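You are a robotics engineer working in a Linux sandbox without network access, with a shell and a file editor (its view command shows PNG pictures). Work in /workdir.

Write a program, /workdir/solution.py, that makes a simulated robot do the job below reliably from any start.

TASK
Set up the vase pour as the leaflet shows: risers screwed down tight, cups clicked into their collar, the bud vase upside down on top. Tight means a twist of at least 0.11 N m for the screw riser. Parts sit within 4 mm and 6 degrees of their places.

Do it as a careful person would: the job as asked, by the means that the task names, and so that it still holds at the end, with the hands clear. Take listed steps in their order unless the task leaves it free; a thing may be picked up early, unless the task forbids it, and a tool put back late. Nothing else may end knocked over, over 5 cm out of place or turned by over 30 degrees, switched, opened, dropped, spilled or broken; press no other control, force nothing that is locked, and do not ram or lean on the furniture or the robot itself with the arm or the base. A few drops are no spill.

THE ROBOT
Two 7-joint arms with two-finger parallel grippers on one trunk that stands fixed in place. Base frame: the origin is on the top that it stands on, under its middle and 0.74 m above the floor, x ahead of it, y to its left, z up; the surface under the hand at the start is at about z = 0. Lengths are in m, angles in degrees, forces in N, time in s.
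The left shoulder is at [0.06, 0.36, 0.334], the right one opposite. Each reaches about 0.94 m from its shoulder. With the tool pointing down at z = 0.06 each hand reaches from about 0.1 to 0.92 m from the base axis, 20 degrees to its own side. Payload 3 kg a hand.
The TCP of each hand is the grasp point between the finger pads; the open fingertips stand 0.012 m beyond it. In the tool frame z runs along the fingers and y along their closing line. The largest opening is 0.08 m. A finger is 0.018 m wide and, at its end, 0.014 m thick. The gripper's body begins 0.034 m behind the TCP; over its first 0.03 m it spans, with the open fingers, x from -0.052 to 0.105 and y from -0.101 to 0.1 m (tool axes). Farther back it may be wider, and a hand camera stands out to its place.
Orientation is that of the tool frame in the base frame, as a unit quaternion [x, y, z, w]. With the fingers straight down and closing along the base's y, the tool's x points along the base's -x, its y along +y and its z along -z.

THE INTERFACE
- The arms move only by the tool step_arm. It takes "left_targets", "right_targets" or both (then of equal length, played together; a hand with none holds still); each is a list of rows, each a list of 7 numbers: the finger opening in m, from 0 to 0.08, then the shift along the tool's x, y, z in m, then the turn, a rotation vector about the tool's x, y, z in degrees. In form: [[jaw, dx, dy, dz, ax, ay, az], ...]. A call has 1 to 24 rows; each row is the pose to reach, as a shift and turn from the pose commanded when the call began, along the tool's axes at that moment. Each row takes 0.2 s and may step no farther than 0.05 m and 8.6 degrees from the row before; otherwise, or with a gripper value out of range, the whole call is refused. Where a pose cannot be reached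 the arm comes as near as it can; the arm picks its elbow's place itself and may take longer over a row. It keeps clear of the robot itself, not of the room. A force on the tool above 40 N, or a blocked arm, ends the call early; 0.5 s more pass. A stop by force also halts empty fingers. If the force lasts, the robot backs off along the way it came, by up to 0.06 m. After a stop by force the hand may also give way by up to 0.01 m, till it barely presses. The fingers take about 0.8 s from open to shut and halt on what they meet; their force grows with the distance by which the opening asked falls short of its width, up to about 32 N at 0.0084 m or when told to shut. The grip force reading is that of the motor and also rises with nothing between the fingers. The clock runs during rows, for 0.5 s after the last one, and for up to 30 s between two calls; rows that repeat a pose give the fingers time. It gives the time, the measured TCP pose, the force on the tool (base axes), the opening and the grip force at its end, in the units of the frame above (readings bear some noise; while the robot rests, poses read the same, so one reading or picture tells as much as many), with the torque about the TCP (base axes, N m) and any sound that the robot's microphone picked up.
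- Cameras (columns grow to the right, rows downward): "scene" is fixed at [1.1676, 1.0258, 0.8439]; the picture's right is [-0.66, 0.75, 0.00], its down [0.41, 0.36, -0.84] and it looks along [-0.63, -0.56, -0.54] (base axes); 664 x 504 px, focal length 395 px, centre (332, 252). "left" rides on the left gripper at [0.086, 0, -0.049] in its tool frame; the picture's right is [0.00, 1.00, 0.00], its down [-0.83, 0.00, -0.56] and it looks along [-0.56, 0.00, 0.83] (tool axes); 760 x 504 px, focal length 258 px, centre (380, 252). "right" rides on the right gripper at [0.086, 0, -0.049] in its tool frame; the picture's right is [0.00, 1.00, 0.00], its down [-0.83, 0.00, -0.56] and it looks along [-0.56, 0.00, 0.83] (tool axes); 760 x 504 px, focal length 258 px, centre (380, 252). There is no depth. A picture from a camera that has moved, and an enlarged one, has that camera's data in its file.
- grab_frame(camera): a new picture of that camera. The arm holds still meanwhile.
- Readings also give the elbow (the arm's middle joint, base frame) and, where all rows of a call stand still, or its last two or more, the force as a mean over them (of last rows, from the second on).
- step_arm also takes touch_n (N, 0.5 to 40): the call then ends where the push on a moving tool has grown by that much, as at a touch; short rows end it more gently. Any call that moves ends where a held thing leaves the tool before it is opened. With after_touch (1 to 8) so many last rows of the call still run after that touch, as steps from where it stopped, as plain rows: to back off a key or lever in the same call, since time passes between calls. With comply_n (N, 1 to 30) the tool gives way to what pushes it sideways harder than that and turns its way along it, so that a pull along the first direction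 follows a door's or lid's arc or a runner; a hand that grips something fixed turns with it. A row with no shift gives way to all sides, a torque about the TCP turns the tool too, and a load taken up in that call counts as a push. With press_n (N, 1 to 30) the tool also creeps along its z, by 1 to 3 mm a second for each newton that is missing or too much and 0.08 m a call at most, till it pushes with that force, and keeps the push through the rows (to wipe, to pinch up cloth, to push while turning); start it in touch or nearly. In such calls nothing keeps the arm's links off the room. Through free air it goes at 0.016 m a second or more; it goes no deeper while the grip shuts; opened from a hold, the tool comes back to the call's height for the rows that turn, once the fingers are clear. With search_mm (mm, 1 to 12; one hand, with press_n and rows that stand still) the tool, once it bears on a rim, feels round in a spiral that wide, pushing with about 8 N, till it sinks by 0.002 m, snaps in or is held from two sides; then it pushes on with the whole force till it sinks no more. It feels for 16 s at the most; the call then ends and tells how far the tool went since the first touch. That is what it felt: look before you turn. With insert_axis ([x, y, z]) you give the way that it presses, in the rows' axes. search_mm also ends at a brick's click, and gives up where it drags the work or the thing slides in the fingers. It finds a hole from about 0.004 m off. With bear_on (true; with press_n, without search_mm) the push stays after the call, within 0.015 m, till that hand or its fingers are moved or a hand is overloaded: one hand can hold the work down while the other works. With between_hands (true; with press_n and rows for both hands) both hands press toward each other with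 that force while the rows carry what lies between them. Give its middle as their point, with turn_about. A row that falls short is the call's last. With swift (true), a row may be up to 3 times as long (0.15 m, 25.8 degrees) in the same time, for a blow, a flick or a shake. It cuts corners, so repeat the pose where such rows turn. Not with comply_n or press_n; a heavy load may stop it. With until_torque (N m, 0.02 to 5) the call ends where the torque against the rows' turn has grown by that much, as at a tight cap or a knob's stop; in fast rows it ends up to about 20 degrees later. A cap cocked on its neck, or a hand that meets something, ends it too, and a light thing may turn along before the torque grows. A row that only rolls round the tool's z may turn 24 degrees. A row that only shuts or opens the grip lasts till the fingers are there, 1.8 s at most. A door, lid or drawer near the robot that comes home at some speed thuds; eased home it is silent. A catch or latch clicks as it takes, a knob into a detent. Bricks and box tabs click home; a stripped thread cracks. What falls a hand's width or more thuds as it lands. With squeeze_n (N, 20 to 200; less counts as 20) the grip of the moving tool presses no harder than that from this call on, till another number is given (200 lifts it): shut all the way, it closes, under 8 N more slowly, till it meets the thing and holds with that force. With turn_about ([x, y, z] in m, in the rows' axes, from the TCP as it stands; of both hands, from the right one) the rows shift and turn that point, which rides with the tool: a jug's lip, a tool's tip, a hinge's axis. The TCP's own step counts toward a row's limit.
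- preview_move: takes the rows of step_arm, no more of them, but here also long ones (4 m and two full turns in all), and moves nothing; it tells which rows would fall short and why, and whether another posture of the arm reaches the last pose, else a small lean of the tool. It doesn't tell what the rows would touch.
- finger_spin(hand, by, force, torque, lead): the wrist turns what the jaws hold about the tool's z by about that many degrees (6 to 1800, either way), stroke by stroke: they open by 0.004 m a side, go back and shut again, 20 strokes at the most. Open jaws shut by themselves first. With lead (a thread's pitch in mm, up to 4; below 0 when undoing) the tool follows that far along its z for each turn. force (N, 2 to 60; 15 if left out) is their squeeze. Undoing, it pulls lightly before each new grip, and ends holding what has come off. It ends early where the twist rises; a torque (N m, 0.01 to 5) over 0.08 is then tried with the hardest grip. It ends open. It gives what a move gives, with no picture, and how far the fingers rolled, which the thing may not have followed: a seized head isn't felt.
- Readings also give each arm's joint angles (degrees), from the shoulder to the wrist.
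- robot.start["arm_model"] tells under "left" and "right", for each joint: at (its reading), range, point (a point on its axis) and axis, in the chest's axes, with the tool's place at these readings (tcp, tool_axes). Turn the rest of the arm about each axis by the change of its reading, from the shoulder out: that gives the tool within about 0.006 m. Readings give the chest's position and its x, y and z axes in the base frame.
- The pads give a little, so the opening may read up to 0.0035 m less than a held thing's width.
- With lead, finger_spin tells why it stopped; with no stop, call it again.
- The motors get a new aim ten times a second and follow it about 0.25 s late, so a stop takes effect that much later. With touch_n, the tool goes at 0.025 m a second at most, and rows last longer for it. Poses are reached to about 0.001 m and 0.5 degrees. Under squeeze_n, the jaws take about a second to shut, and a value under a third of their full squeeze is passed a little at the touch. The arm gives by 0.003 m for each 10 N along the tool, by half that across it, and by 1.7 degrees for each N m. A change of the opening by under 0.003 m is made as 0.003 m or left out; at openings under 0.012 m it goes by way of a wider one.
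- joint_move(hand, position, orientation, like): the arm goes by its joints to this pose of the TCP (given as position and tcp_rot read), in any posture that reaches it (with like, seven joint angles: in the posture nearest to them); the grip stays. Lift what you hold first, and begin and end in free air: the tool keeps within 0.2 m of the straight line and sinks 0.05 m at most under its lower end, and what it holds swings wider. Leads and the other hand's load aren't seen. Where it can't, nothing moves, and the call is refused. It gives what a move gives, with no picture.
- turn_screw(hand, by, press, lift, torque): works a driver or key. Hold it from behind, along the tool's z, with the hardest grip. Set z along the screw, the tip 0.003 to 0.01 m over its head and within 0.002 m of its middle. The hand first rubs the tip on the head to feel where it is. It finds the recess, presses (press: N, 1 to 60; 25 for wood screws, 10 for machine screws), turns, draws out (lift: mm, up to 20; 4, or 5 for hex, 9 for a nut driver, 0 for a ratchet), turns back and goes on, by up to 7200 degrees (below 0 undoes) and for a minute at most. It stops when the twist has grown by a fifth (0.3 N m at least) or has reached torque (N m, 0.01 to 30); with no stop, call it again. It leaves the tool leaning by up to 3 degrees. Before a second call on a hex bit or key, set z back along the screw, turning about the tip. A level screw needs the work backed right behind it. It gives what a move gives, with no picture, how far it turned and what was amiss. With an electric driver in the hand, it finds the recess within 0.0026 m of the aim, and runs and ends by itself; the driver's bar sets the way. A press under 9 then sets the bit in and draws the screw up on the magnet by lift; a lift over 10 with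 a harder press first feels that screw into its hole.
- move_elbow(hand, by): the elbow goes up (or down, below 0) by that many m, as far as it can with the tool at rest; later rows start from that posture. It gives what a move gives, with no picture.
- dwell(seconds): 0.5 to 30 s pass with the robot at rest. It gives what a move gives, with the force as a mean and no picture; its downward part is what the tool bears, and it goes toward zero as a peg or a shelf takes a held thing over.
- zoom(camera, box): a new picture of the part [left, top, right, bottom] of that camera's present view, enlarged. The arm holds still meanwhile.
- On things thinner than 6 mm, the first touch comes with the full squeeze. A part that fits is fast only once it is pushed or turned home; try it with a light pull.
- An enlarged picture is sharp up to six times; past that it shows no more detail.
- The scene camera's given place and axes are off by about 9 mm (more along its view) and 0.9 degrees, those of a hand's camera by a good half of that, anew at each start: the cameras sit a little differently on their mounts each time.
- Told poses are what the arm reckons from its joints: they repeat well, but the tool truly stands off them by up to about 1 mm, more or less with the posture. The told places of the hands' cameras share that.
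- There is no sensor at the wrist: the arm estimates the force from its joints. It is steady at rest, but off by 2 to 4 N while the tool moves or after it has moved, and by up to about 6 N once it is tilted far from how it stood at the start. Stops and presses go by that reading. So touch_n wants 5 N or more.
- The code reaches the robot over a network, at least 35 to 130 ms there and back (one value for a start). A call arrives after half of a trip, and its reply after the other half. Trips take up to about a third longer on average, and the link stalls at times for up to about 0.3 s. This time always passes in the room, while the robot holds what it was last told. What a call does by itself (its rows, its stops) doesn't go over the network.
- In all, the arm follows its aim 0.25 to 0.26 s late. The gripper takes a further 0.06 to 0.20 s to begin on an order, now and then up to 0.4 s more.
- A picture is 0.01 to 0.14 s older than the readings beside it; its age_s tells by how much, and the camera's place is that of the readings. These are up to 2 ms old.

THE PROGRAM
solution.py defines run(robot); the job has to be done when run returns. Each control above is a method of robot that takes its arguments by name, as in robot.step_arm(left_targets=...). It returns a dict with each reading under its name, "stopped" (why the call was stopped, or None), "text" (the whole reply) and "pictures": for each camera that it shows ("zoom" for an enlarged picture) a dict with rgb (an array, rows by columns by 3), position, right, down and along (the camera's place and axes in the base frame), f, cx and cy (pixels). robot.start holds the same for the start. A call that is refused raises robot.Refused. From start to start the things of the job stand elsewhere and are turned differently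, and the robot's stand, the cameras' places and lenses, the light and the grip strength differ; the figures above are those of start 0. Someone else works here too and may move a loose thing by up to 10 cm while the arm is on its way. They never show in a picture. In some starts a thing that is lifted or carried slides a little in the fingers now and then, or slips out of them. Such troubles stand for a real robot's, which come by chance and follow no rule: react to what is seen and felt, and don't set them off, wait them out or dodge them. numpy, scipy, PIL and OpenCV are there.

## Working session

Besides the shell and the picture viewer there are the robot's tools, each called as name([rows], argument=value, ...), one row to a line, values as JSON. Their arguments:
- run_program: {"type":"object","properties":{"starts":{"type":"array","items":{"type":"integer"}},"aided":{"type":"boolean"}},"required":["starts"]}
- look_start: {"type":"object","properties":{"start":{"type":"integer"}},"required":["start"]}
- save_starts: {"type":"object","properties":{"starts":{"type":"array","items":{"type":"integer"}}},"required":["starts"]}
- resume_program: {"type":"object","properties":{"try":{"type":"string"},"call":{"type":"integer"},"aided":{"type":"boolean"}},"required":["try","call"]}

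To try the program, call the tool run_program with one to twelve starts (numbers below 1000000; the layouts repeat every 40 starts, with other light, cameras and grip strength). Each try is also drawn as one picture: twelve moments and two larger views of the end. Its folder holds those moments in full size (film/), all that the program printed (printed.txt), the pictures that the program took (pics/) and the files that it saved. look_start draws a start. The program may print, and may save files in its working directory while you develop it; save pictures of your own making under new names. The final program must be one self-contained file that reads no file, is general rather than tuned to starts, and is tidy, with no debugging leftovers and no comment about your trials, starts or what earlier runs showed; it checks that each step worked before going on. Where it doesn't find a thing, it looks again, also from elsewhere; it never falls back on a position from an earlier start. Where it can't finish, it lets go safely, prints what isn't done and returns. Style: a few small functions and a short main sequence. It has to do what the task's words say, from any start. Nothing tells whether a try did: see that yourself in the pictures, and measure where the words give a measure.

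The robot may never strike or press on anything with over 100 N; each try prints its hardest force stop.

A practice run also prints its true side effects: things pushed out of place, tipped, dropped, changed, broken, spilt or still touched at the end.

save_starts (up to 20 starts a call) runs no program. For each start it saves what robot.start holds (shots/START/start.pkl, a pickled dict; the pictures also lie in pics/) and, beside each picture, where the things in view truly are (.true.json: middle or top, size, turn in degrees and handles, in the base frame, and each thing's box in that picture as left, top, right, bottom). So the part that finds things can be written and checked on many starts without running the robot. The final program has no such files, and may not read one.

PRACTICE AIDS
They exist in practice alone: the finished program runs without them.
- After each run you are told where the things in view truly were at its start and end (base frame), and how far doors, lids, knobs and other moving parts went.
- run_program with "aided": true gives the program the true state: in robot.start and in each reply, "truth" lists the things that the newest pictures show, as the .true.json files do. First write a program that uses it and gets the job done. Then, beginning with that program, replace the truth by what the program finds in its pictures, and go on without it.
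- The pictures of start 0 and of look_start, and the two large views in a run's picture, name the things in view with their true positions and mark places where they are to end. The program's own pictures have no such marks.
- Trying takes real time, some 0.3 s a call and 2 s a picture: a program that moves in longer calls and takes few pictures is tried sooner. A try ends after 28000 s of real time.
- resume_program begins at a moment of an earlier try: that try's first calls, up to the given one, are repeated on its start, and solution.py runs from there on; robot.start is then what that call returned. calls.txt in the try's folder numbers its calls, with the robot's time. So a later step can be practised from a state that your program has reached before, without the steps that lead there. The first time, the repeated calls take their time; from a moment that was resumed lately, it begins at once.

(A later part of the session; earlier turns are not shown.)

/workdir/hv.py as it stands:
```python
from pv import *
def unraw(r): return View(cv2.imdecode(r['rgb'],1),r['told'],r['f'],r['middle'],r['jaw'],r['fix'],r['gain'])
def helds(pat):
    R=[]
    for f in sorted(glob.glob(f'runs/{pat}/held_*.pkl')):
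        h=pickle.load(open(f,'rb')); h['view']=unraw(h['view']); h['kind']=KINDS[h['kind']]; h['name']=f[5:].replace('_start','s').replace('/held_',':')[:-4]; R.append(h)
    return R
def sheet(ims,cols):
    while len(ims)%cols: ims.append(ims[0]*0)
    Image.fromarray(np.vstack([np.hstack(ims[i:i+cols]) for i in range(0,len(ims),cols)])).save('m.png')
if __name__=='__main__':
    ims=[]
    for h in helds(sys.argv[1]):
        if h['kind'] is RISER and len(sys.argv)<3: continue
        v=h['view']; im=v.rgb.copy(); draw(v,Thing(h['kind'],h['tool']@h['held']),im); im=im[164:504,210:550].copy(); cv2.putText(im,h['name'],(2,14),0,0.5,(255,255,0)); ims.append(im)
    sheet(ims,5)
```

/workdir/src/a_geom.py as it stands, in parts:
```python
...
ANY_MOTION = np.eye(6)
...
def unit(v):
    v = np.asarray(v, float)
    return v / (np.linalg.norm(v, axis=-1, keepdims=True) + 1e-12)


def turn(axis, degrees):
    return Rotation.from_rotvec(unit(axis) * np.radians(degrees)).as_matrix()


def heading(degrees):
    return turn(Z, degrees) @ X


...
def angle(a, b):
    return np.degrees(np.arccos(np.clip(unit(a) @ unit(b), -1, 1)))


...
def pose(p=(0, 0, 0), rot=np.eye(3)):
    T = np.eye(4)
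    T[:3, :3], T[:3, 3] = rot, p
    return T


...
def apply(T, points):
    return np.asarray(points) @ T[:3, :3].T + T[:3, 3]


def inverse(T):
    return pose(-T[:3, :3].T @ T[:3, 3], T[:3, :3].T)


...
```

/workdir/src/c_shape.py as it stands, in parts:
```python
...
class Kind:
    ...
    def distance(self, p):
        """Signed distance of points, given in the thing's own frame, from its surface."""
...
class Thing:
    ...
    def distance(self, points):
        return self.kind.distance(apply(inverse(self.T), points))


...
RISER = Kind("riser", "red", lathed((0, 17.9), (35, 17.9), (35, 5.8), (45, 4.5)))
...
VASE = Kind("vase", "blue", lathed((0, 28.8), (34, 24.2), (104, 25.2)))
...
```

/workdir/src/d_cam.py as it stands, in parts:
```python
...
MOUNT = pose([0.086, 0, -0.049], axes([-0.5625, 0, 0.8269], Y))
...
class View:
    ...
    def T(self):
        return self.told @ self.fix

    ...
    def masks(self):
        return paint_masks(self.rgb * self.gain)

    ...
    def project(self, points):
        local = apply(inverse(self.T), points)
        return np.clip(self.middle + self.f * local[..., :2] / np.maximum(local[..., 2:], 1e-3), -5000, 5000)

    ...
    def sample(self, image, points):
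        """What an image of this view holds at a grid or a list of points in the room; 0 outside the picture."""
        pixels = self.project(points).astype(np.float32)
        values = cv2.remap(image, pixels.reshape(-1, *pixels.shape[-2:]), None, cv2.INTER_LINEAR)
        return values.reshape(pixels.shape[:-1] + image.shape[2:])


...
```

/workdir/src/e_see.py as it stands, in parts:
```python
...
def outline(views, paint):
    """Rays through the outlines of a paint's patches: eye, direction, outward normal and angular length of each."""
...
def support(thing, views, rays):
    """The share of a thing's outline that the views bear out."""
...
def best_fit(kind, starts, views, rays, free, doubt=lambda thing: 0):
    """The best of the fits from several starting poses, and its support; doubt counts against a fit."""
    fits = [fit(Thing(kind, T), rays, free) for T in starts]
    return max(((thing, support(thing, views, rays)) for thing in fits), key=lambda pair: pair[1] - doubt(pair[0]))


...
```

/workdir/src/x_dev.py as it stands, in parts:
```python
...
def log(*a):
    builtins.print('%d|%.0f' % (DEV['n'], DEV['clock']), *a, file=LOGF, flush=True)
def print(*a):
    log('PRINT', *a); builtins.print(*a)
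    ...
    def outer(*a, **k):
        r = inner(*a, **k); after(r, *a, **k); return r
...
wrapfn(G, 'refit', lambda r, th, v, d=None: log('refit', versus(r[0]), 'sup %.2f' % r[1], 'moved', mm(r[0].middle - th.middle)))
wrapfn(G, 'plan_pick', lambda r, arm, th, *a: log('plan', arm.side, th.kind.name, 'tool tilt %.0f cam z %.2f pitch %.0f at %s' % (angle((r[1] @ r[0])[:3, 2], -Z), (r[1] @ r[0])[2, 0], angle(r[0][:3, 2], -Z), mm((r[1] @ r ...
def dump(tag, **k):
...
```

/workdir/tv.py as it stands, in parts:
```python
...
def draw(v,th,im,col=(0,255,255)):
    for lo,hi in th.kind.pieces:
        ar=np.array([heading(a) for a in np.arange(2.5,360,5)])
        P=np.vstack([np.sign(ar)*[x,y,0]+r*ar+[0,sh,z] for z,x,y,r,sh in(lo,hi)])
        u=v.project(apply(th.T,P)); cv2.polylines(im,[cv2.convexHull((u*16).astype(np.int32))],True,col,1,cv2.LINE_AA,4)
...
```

View /workdir/m.png

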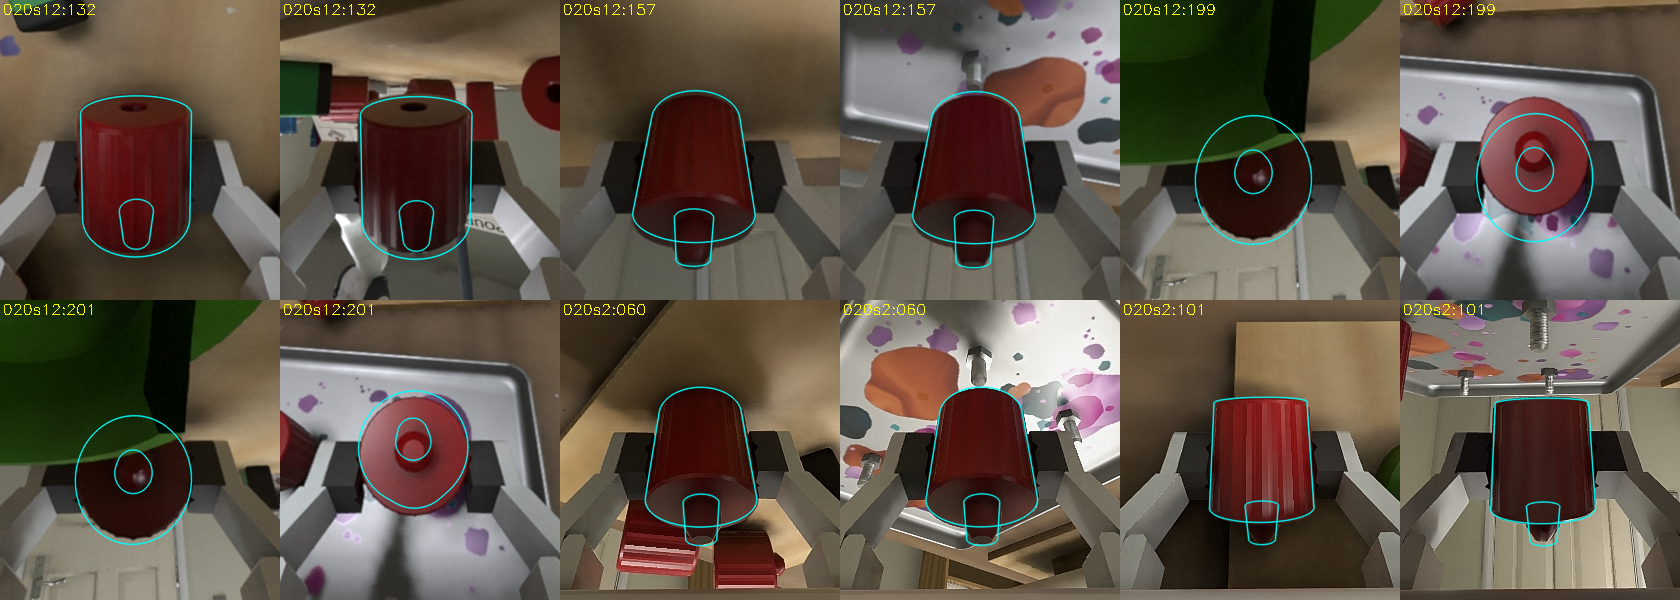

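```bash
cd /workdir && cat > t26.py <<'E'
from hv import *
IN_HAND=ANY_MOTION[[0,2,4]]
def fit_held(held, view):
    view=replace(view,told=MOUNT)
    starts=[pose(held.middle+shift,turn(Y,a)@held.T[:3,:3]) for shift in (0*X,0.008*X,-0.008*X,0.008*Z,-0.008*Z) for a in (0,12,-12)]
    return best_fit(held.kind,starts,[view],outline([view],held.kind.paint),IN_HAND,lambda th:3*moved(th,held))+(view,)
def moved(a,b): return np.linalg.norm(a.skin-b.skin,axis=1).max()
ims=[]
for h in helds(sys.argv[1]):
    held=Thing(h['kind'],h['held']); v=h['view']
    t0=time.time(); th,sup,v2=fit_held(held,v)
    tr=apply(inverse(h['tool']),h['truth']['centre']) if h['truth'] else np.zeros(3)
    rot=np.degrees(Rotation.from_matrix(th.T[:3,:3]@held.T[:3,:3].T).as_rotvec()[1])
    print(h['name'],h['kind'].name,'pitch %.0f'%angle(held.axis,-Z),'sup %.2f nom %.2f'%(sup,support(held,[v2],outline([v2],held.kind.paint))),'fit-nom',((th.middle-held.middle)[[0,2]]*1000).round(1),'rot %.1f'%rot,'truth-nom',((tr-held.middle)[[0,2]]*1000).round(1),'ttilt',h['truth'] and h['truth']['tilt'],'mount',((inverse(h['tool'])@v.told-MOUNT)[:3,3]*1000).round(1) if len(ims)<2 else '','t %.1f'%(time.time()-t0))
    if h['kind'] is not RISER:
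        im=v.rgb.copy(); im[cv2.morphologyEx(v.masks[held.kind.paint],cv2.MORPH_GRADIENT,np.ones((2,2)))>0]=(255,255,0); draw(v2,th,im); im=im[164:504,210:550].copy(); cv2.putText(im,h['name'],(2,14),0,0.5,(255,255,0)); ims.append(im)
    else: ims+=[]
sheet(ims,5)
E
sed -i '1a import time' t26.py; python3 t26.py '0[12]*' | sed 's/mount.*t / t /'
```

```text
017s0:054 riser pitch 75 sup 0.87 nom 0.73 fit-nom [-0.6 -0.6] rot 0.4 truth-nom [-0.5 -0.2] ttilt 8  t 0.2
017s0:109 riser pitch 0 sup 0.76 nom 0.64 fit-nom [-1.9  0.8] rot -5.5 truth-nom [ 1.1 -0.5] ttilt 0  t 0.2
017s0:169 riser pitch 60 sup 0.91 nom 0.90 fit-nom [0.2 0.1] rot 2.7 truth-nom [-0.8  1.1] ttilt 7  t 0.2
017s0:194 riser pitch 0 sup 0.77 nom 0.61 fit-nom [-0.3  0.3] rot -10.3 truth-nom [ 1.3 -0. ] ttilt 0  t 0.2
017s0:228 riser pitch 75 sup 0.84 nom 0.70 fit-nom [-0.7 -0.6] rot 1.6 truth-nom [-1.6  0.8] ttilt 16  t 0.2
017s0:252 riser pitch 0 sup 0.81 nom 0.71 fit-nom [-0.4  0.4] rot -7.0 truth-nom [1.7 0.3] ttilt 1  t 0.2
017s1:057 riser pitch 0 sup 0.91 nom 0.79 fit-nom [-0.6  1.4] rot -7.3 truth-nom [ 0.8 -0.6] ttilt 0  t 0.2
017s1:093 riser pitch 0 sup 0.91 nom 0.70 fit-nom [-1.2  2.8] rot -4.3 truth-nom [0.9 0.4] ttilt 0  t 0.2
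017s1:126 riser pitch 38 sup 0.89 nom 0.80 fit-nom [-1.3  2.6] rot 4.3 truth-nom [-1.1  1.4] ttilt 1  t 0.2
017s1:151 riser pitch 0 sup 0.88 nom 0.76 fit-nom [-0.7  1.9] rot -7.3 truth-nom [-0.2  0.5] ttilt 1  t 0.2
017s1:185 riser pitch 67 sup 0.85 nom 0.74 fit-nom [1.1 0.2] rot 0.9 truth-nom [1.1 1. ] ttilt 6  t 0.2
017s1:209 riser pitch 0 sup 0.79 nom 0.68 fit-nom [0.4 1.5] rot -7.9 truth-nom [ 0.  -0.3] ttilt 0  t 0.2
017s1:296 level pitch 0 sup 0.89 nom 0.86 fit-nom [ 1.8 -1.7] rot 0.1 truth-nom [-1.  -1.4] ttilt 1  t 0.3
017s1:322 wide cup pitch 10 sup 0.69 nom 0.69 fit-nom [-1.6  0.6] rot 1.3 truth-nom [ 0.7 -0.8] ttilt 0  t 0.2
017s1:350 collar pitch 0 sup 0.80 nom 0.76 fit-nom [ 1.5 -1.5] rot 0.8 truth-nom [ 1.5 -2. ] ttilt 3  t 0.2
017s1:391 slim cup pitch 60 sup 0.76 nom 0.66 fit-nom [-1.4  5.9] rot 1.4 truth-nom [0.2 0.7] ttilt 90  t 0.2
017s1:428 slim cup pitch 82 sup 0.73 nom 0.59 fit-nom [-0.1  5.5] rot 5.3 truth-nom [-0.8  0.6] ttilt 0  t 0.3
017s1:453 slim cup pitch 0 sup 0.81 nom 0.75 fit-nom [-0.2  0.4] rot -1.9 truth-nom [ 0.9 -0.1] ttilt 0  t 0.2
017s1:502 vase pitch 82 sup 0.93 nom 0.42 fit-nom [ 4.5 -3.4] rot 5.2 truth-nom [-1.7 -0.7] ttilt 90  t 0.3
017s1:545 vase pitch 105 sup 0.65 nom 0.31 fit-nom [ 1.1 -1.1] rot 22.5 truth-nom [-1.6  0.9] ttilt 179  t 0.3
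017s12:057 riser pitch 45 sup 0.88 nom 0.56 fit-nom [-1.2  2.2] rot 2.0 truth-nom [0.3 1.7] ttilt 90  t 0.2
017s12:094 riser pitch 45 sup 0.85 nom 0.57 fit-nom [-4.3  1.8] rot 0.1 truth-nom [-0.1 -0.4] ttilt 8  t 0.2
017s12:151 riser pitch 0 sup 0.60 nom 0.50 fit-nom [0.4 1.5] rot -8.4 truth-nom [1.2 0.4] ttilt 0  t 0.2
017s14:055 riser pitch 67 sup 0.78 nom 0.24 fit-nom [1.1 1.8] rot -0.3 truth-nom [0.4 2. ] ttilt 17  t 0.2
017s14:082 riser pitch 0 sup 0.70 nom 0.59 fit-nom [-0.6  2.1] rot -9.0 truth-nom [0.3 0.1] ttilt 1  t 0.2
017s14:117 riser pitch 45 sup 0.88 nom 0.64 fit-nom [-3.9  3.2] rot 1.7 truth-nom [-1.   0.3] ttilt 3  t 0.2
017s14:141 riser pitch 0 sup 0.78 nom 0.58 fit-nom [ 0.9 -0. ] rot -13.1 truth-nom [-0.6 -0. ] ttilt 0  t 0.2
017s14:174 riser pitch 45 sup 0.84 nom 0.43 fit-nom [-8.   3.3] rot 1.5 truth-nom [-0.8  0. ] ttilt 9  t 0.2
017s14:201 riser pitch 0 sup 0.76 nom 0.63 fit-nom [1.1 1.9] rot -10.5 truth-nom [0.2 0.1] ttilt 0  t 0.2
017s14:234 riser pitch 38 sup 0.86 nom 0.74 fit-nom [-3.1  3. ] rot 10.5 truth-nom [0.3 0.2] ttilt 2  t 0.2
017s14:258 riser pitch 0 sup 0.77 nom 0.67 fit-nom [0.2 1. ] rot -9.6 truth-nom [-0.1 -0.8] ttilt 0  t 0.2
017s14:346 level pitch 0 sup 0.88 nom 0.86 fit-nom [0.4 0.4] rot -0.6 truth-nom [-1.2  0.5] ttilt 0  t 0.2
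017s14:371 wide cup pitch 0 sup 0.81 nom 0.19 fit-nom [-5.7 10.6] rot -2.8 truth-nom [-1.3 -0.7] ttilt 0  t 0.3
017s14:387 wide cup pitch 0 sup 0.86 nom 0.22 fit-nom [-3.8 10.1] rot -5.5 truth-nom [-1.2 -1.4] ttilt 1  t 0.3
017s14:418 collar pitch 0 sup 0.89 nom 0.85 fit-nom [-1.5  1.2] rot -2.6 truth-nom [-1.5  0.2] ttilt 0  t 0.2
017s14:459 slim cup pitch 60 sup 0.74 nom 0.50 fit-nom [-2.6  9.2] rot 2.5 truth-nom [ 0.8 -0.1] ttilt 1  t 0.3
017s14:483 slim cup pitch 0 sup 0.81 nom 0.73 fit-nom [-1.7  1.3] rot -1.0 truth-nom [0.3 0.1] ttilt 0  t 0.2
017s14:533 vase pitch 90 sup 0.78 nom 0.19 fit-nom [ 4.8 -0.6] rot 5.1 truth-nom [0.6 0.3] ttilt 90  t 0.3
017s14:574 vase pitch 105 sup 0.70 nom 0.59 fit-nom [-0.  -0.4] rot 3.8 truth-nom [-2.5  0.1] ttilt 179  t 0.3
020s12:132 riser pitch 60 sup 0.71 nom 0.31 fit-nom [-1.6 -1.8] rot 47.1 truth-nom [1.2 1.4] ttilt 16  t 0.3
020s12:157 riser pitch 0 sup 0.61 nom 0.47 fit-nom [-1.7  0.5] rot -6.2 truth-nom [-0.3 -1.4] ttilt 0  t 0.2
020s12:199 riser pitch 67 sup 0.85 nom 0.02 fit-nom [3.3 5.7] rot 1.9 truth-nom [3.1 8.2] ttilt 10  t 0.2
020s12:201 riser pitch 67 sup 0.86 nom 0.36 fit-nom [ 0.2 -0.7] rot 10.3 truth-nom [-0.4  0.1] ttilt 11  t 0.2
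020s2:060 riser pitch 0 sup 0.71 nom 0.63 fit-nom [0.7 0.1] rot -9.0 truth-nom [-1.4 -0.6] ttilt 0  t 0.2
020s2:101 riser pitch 38 sup 0.88 nom 0.85 fit-nom [-0.2  0.5] rot 2.6 truth-nom [-0.9  0.4] ttilt 1  t 0.2
```

View /workdir/m.png

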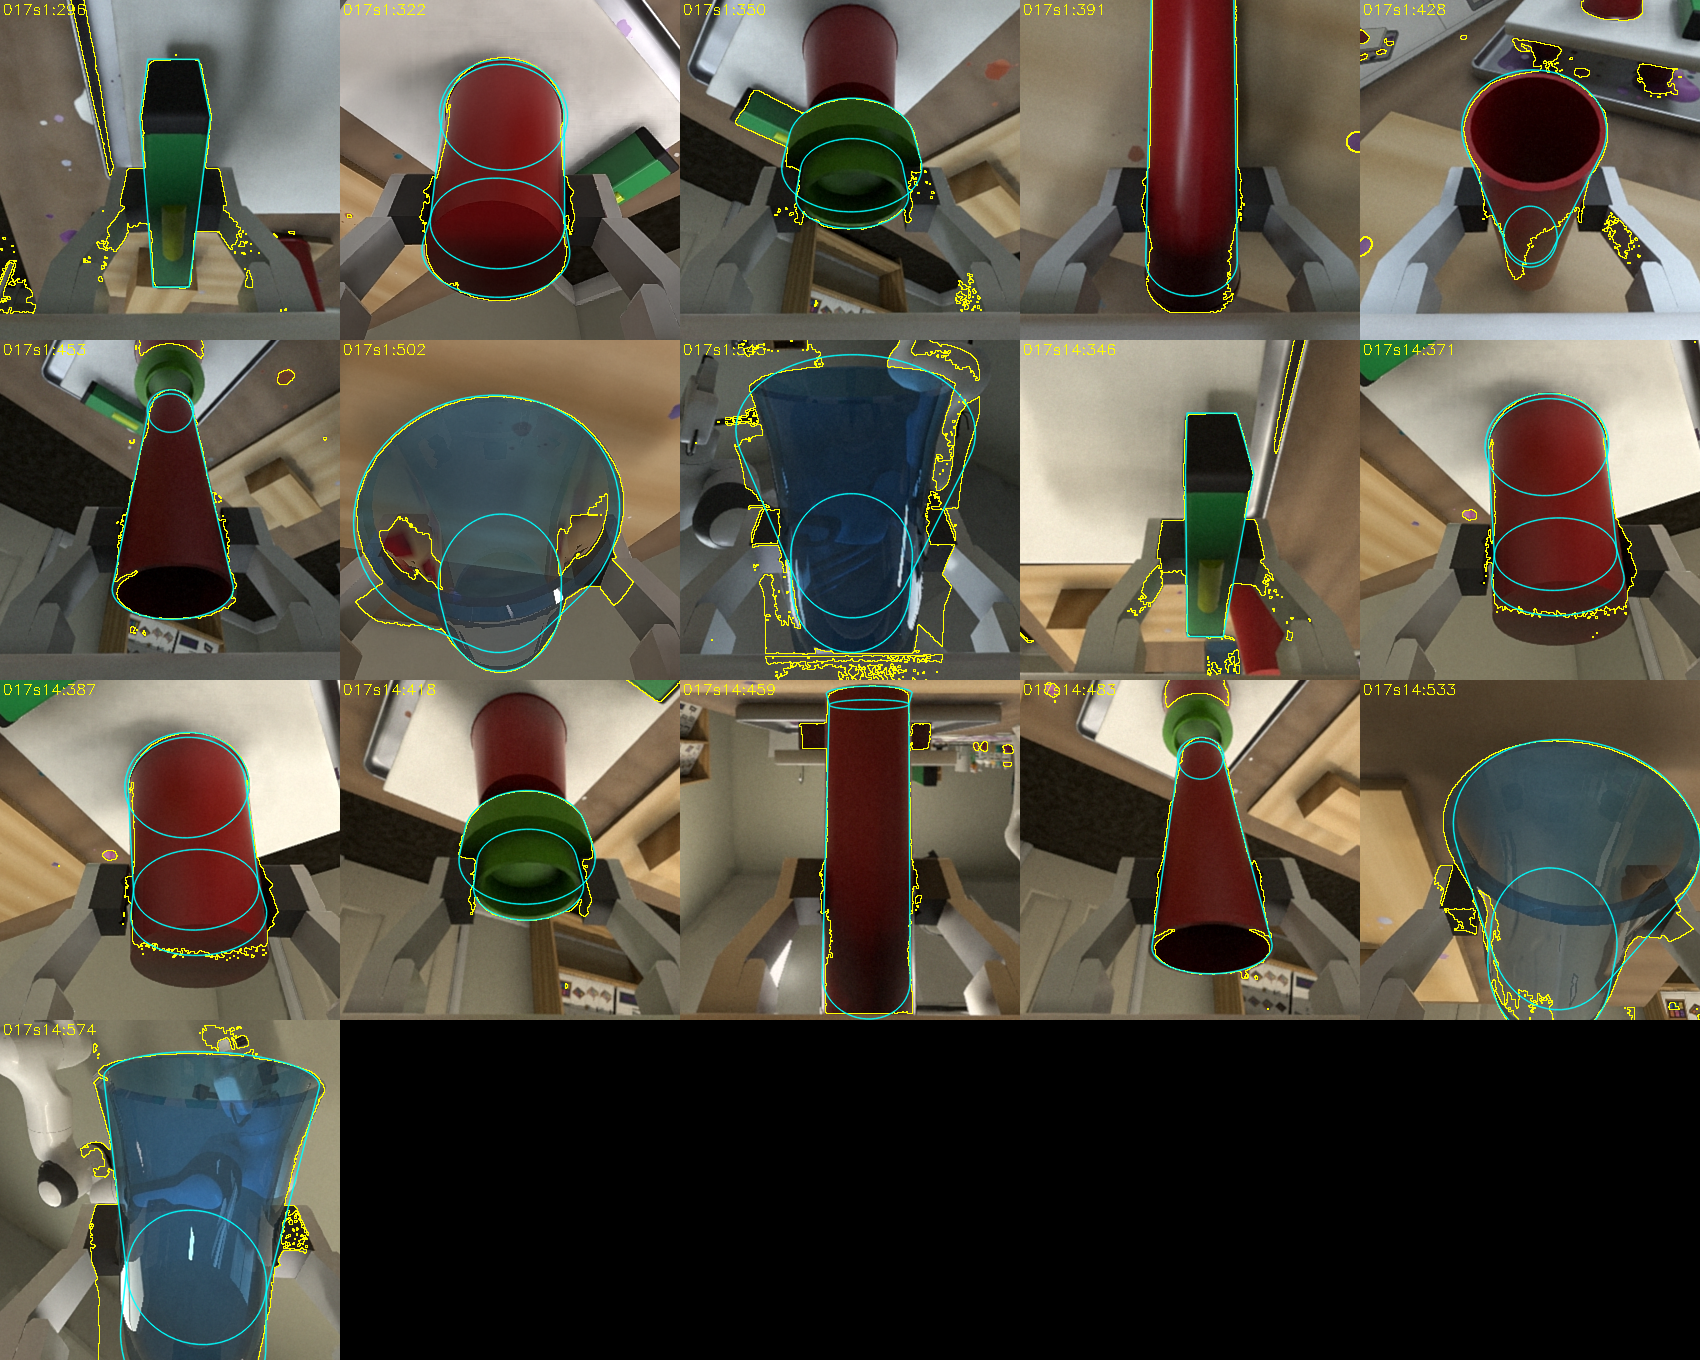

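```bash
cd /workdir && cat > t27.py <<'E'
from hv import *
import time
def creases(thing, view):
    """Points on the rims and flanks of a thing that a view shows, and the direction of each in the picture."""
    around = np.array([heading(a) for a in range(0, 360, 9)])
    ends = []
    for piece in thing.kind.pieces:
        rims = [apply(thing.T, np.clip(around * 1.7, -1, 1) * [x, y, 0] + r * around + z * Z) for z, x, y, r, _ in piece]
        both = np.vstack(rims)
        hull = both[cv2.convexHull(np.float32(view.project(both)), returnPoints=False)[:, 0]]
        for loop in (*rims, hull):
            ends += [(a, b) for a, b in zip(loop, np.roll(loop, 1, 0)) if loop is not hull or abs((a - b) @ thing.axis) > 0.001]
    points = np.vstack([np.linspace((a, b - a), (b, b - a), 1 + int(np.linalg.norm(a - b) / 0.003), endpoint=False) for a, b in ends])
    points, tangents = points[:, 0], points[:, 1]
    sight = points[:, None] + unit(view.eye - points)[:, None] * np.array([0.002, 0.005, 0.01, 0.02, 0.04])[:, None]
    shown = (thing.distance(sight).min(1) > -0.0004) | (thing.kind is VASE)
    return points[shown], (view.project(points + 0.01 * tangents) - view.project(points))[shown]
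G0=float(os.environ.get('G0',0.04)); BL=float(os.environ.get('BL',1.2)); PEN=float(os.environ.get('PEN',3))
def edge_maps(view):
    image = np.log(cv2.GaussianBlur(view.rgb.astype(np.float32), (0, 0), 1.2) + 15)
    dx, dy = (cv2.Sobel(image, -1, *order, scale=1 / 8) for order in ((1, 0), (0, 1)))
    maps = []
    for a in np.radians(np.arange(0, 180, 22.5)):
        across, along = np.abs(dy * np.cos(a) - dx * np.sin(a)).max(2), np.abs(dx * np.cos(a) + dy * np.sin(a)).max(2)
        s = np.maximum(across - along, 0)
        maps.append(cv2.GaussianBlur(np.where(view.clear, s / (s + G0), 0.15).astype(np.float32), (0, 0), BL))
    return maps
def scores(held, view, moves):
    points, directions = creases(held, view)
    bins = np.round(np.arctan2(directions[:, 1], directions[:, 0]) / np.radians(22.5)).astype(int) % 8
    rots = Rotation.from_rotvec(np.outer(moves[:, 2], Y), degrees=True).as_matrix()
    moved = points @ rots.transpose(0, 2, 1) + (moves[:, :2] @ [X, Z])[:, None]
    maps = edge_maps(view)
    total = sum(view.sample(maps[k], moved[:, bins == k]).sum(1) for k in range(8) if (bins == k).any()) / len(points)
    return total, np.sqrt(np.mean(np.sum((moved - points) ** 2, 2), 1)), rots
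def fit_held(held, view):
    view=replace(view,told=MOUNT)
    moves=np.array(list(product(np.arange(-14,15)/1000,np.arange(-14,15)/1000,range(-21,22,3))))
    tot,dist,rots=scores(held,view,moves); k=np.argmax(tot-PEN*dist)
    return Thing(held.kind,pose(moves[k,:2]@[X,Z],rots[k])@held.T),tot[k],tot[dist<0.002].max(),dist[k],view
if __name__=='__main__':
  ims=[]
  for h in helds(sys.argv[1]):
    held=Thing(h['kind'],h['held']); v=h['view']
    t0=time.time(); th,sup,nom,d,v2=fit_held(held,v)
    tr=apply(inverse(h['tool']),h['truth']['centre']) if h['truth'] else np.zeros(3)
    rot=np.degrees(Rotation.from_matrix(th.T[:3,:3]@held.T[:3,:3].T).as_rotvec()[1])
    if d>0.002 or np.linalg.norm(tr-held.middle)>0.003 or len(sys.argv)>2:
        print(h['name'],h['kind'].name,'pitch %.0f'%angle(held.axis,-Z),'sup %.2f nom %.2f d %.1f'%(sup,nom,d*1000),'fit-nom',((th.middle-held.middle)[[0,2]]*1000).round(1),'rot %.1f'%rot,'truth-nom',((tr-held.middle)[[0,2]]*1000).round(1),'ttilt',h['truth'] and h['truth']['tilt'],'t %.1f'%(time.time()-t0))
        im=v.rgb.copy()
        for p in v2.project(creases(th,v2)[0]): cv2.circle(im,tuple((p*16).astype(int).tolist()),14,(0,255,255),-1,cv2.LINE_AA,4)
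        im=im[164:504,210:550].copy(); cv2.putText(im,h['name'],(2,14),0,0.5,(255,255,0)); ims.append(im)
  sheet(ims,5)
E
python3 t27.py '0[12]*'
```

```text
017s0:109 riser pitch 0 sup 0.39 nom 0.38 d 2.2 fit-nom [-2. -1.] rot 0.0 truth-nom [ 1.1 -0.5] ttilt 0 t 0.5
017s0:194 riser pitch 0 sup 0.38 nom 0.38 d 2.5 fit-nom [-1.9 -0. ] rot 3.0 truth-nom [ 1.3 -0. ] ttilt 0 t 0.5
017s1:057 riser pitch 0 sup 0.36 nom 0.35 d 2.2 fit-nom [-1.3  1. ] rot -6.0 truth-nom [ 0.8 -0.6] ttilt 0 t 0.5
017s1:126 riser pitch 38 sup 0.39 nom 0.35 d 3.5 fit-nom [-1.7  2.8] rot 3.0 truth-nom [-1.1  1.4] ttilt 1 t 0.4
017s1:209 riser pitch 0 sup 0.34 nom 0.33 d 2.2 fit-nom [-2.  1.] rot 0.0 truth-nom [ 0.  -0.3] ttilt 0 t 0.5
017s1:322 wide cup pitch 10 sup 0.44 nom 0.33 d 17.0 fit-nom [ 1.3 12.8] rot -12.0 truth-nom [ 0.7 -0.8] ttilt 0 t 0.8
017s1:391 slim cup pitch 60 sup 0.48 nom 0.36 d 11.2 fit-nom [ 2. 11.] rot 0.0 truth-nom [0.2 0.7] ttilt 90 t 0.5
017s1:428 slim cup pitch 82 sup 0.48 nom 0.45 d 7.1 fit-nom [-6.2  3.3] rot -3.0 truth-nom [-0.8  0.6] ttilt 0 t 0.5
017s1:502 vase pitch 82 sup 0.29 nom 0.17 d 6.0 fit-nom [ 2.8 -4.4] rot -3.0 truth-nom [-1.7 -0.7] ttilt 90 t 0.9
017s1:545 vase pitch 105 sup 0.27 nom 0.25 d 3.0 fit-nom [-0.8  1.6] rot 3.0 truth-nom [-1.6  0.9] ttilt 179 t 0.7
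017s12:151 riser pitch 0 sup 0.37 nom 0.36 d 2.6 fit-nom [-1.9  1. ] rot 3.0 truth-nom [1.2 0.4] ttilt 0 t 0.5
017s14:055 riser pitch 67 sup 0.53 nom 0.51 d 3.0 fit-nom [0.9 2. ] rot -3.0 truth-nom [0.4 2. ] ttilt 17 t 0.4
017s14:082 riser pitch 0 sup 0.40 nom 0.39 d 2.2 fit-nom [-2.  1.] rot 0.0 truth-nom [0.3 0.1] ttilt 1 t 0.4
017s14:117 riser pitch 45 sup 0.45 nom 0.43 d 2.2 fit-nom [-1.  2.] rot 0.0 truth-nom [-1.   0.3] ttilt 3 t 0.4
017s14:174 riser pitch 45 sup 0.44 nom 0.43 d 2.2 fit-nom [-2.  1.] rot 0.0 truth-nom [-0.8  0. ] ttilt 9 t 0.4
017s14:234 riser pitch 38 sup 0.41 nom 0.40 d 2.1 fit-nom [0.3 1. ] rot 6.0 truth-nom [0.3 0.2] ttilt 2 t 0.4
017s14:371 wide cup pitch 0 sup 0.39 nom 0.26 d 18.8 fit-nom [-0.1 13.2] rot -15.0 truth-nom [-1.3 -0.7] ttilt 0 t 0.8
017s14:387 wide cup pitch 0 sup 0.38 nom 0.28 d 18.8 fit-nom [-0.1 13.2] rot -15.0 truth-nom [-1.2 -1.4] ttilt 1 t 0.7
017s14:418 collar pitch 0 sup 0.45 nom 0.43 d 4.2 fit-nom [-3.  3.] rot 0.0 truth-nom [-1.5  0.2] ttilt 0 t 0.6
017s14:459 slim cup pitch 60 sup 0.49 nom 0.32 d 11.0 fit-nom [ 1. 11.] rot 0.0 truth-nom [ 0.8 -0.1] ttilt 1 t 0.5
017s14:533 vase pitch 90 sup 0.25 nom 0.20 d 4.5 fit-nom [ 4. -2.] rot 0.0 truth-nom [0.6 0.3] ttilt 90 t 0.9
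017s14:574 vase pitch 105 sup 0.24 nom 0.20 d 4.9 fit-nom [-1.8  3.6] rot 3.0 truth-nom [-2.5  0.1] ttilt 179 t 1.0
020s12:157 riser pitch 0 sup 0.40 nom 0.37 d 2.2 fit-nom [-2. -1.] rot 0.0 truth-nom [-0.3 -1.4] ttilt 0 t 0.5
020s12:199 riser pitch 67 sup 0.61 nom 0.25 d 5.8 fit-nom [2.3 6.2] rot 3.0 truth-nom [3.1 8.2] ttilt 10 t 0.5
020s12:201 riser pitch 67 sup 0.57 nom 0.40 d 2.8 fit-nom [-2. -2.] rot 0.0 truth-nom [-0.4  0.1] ttilt 11 t 0.5
```

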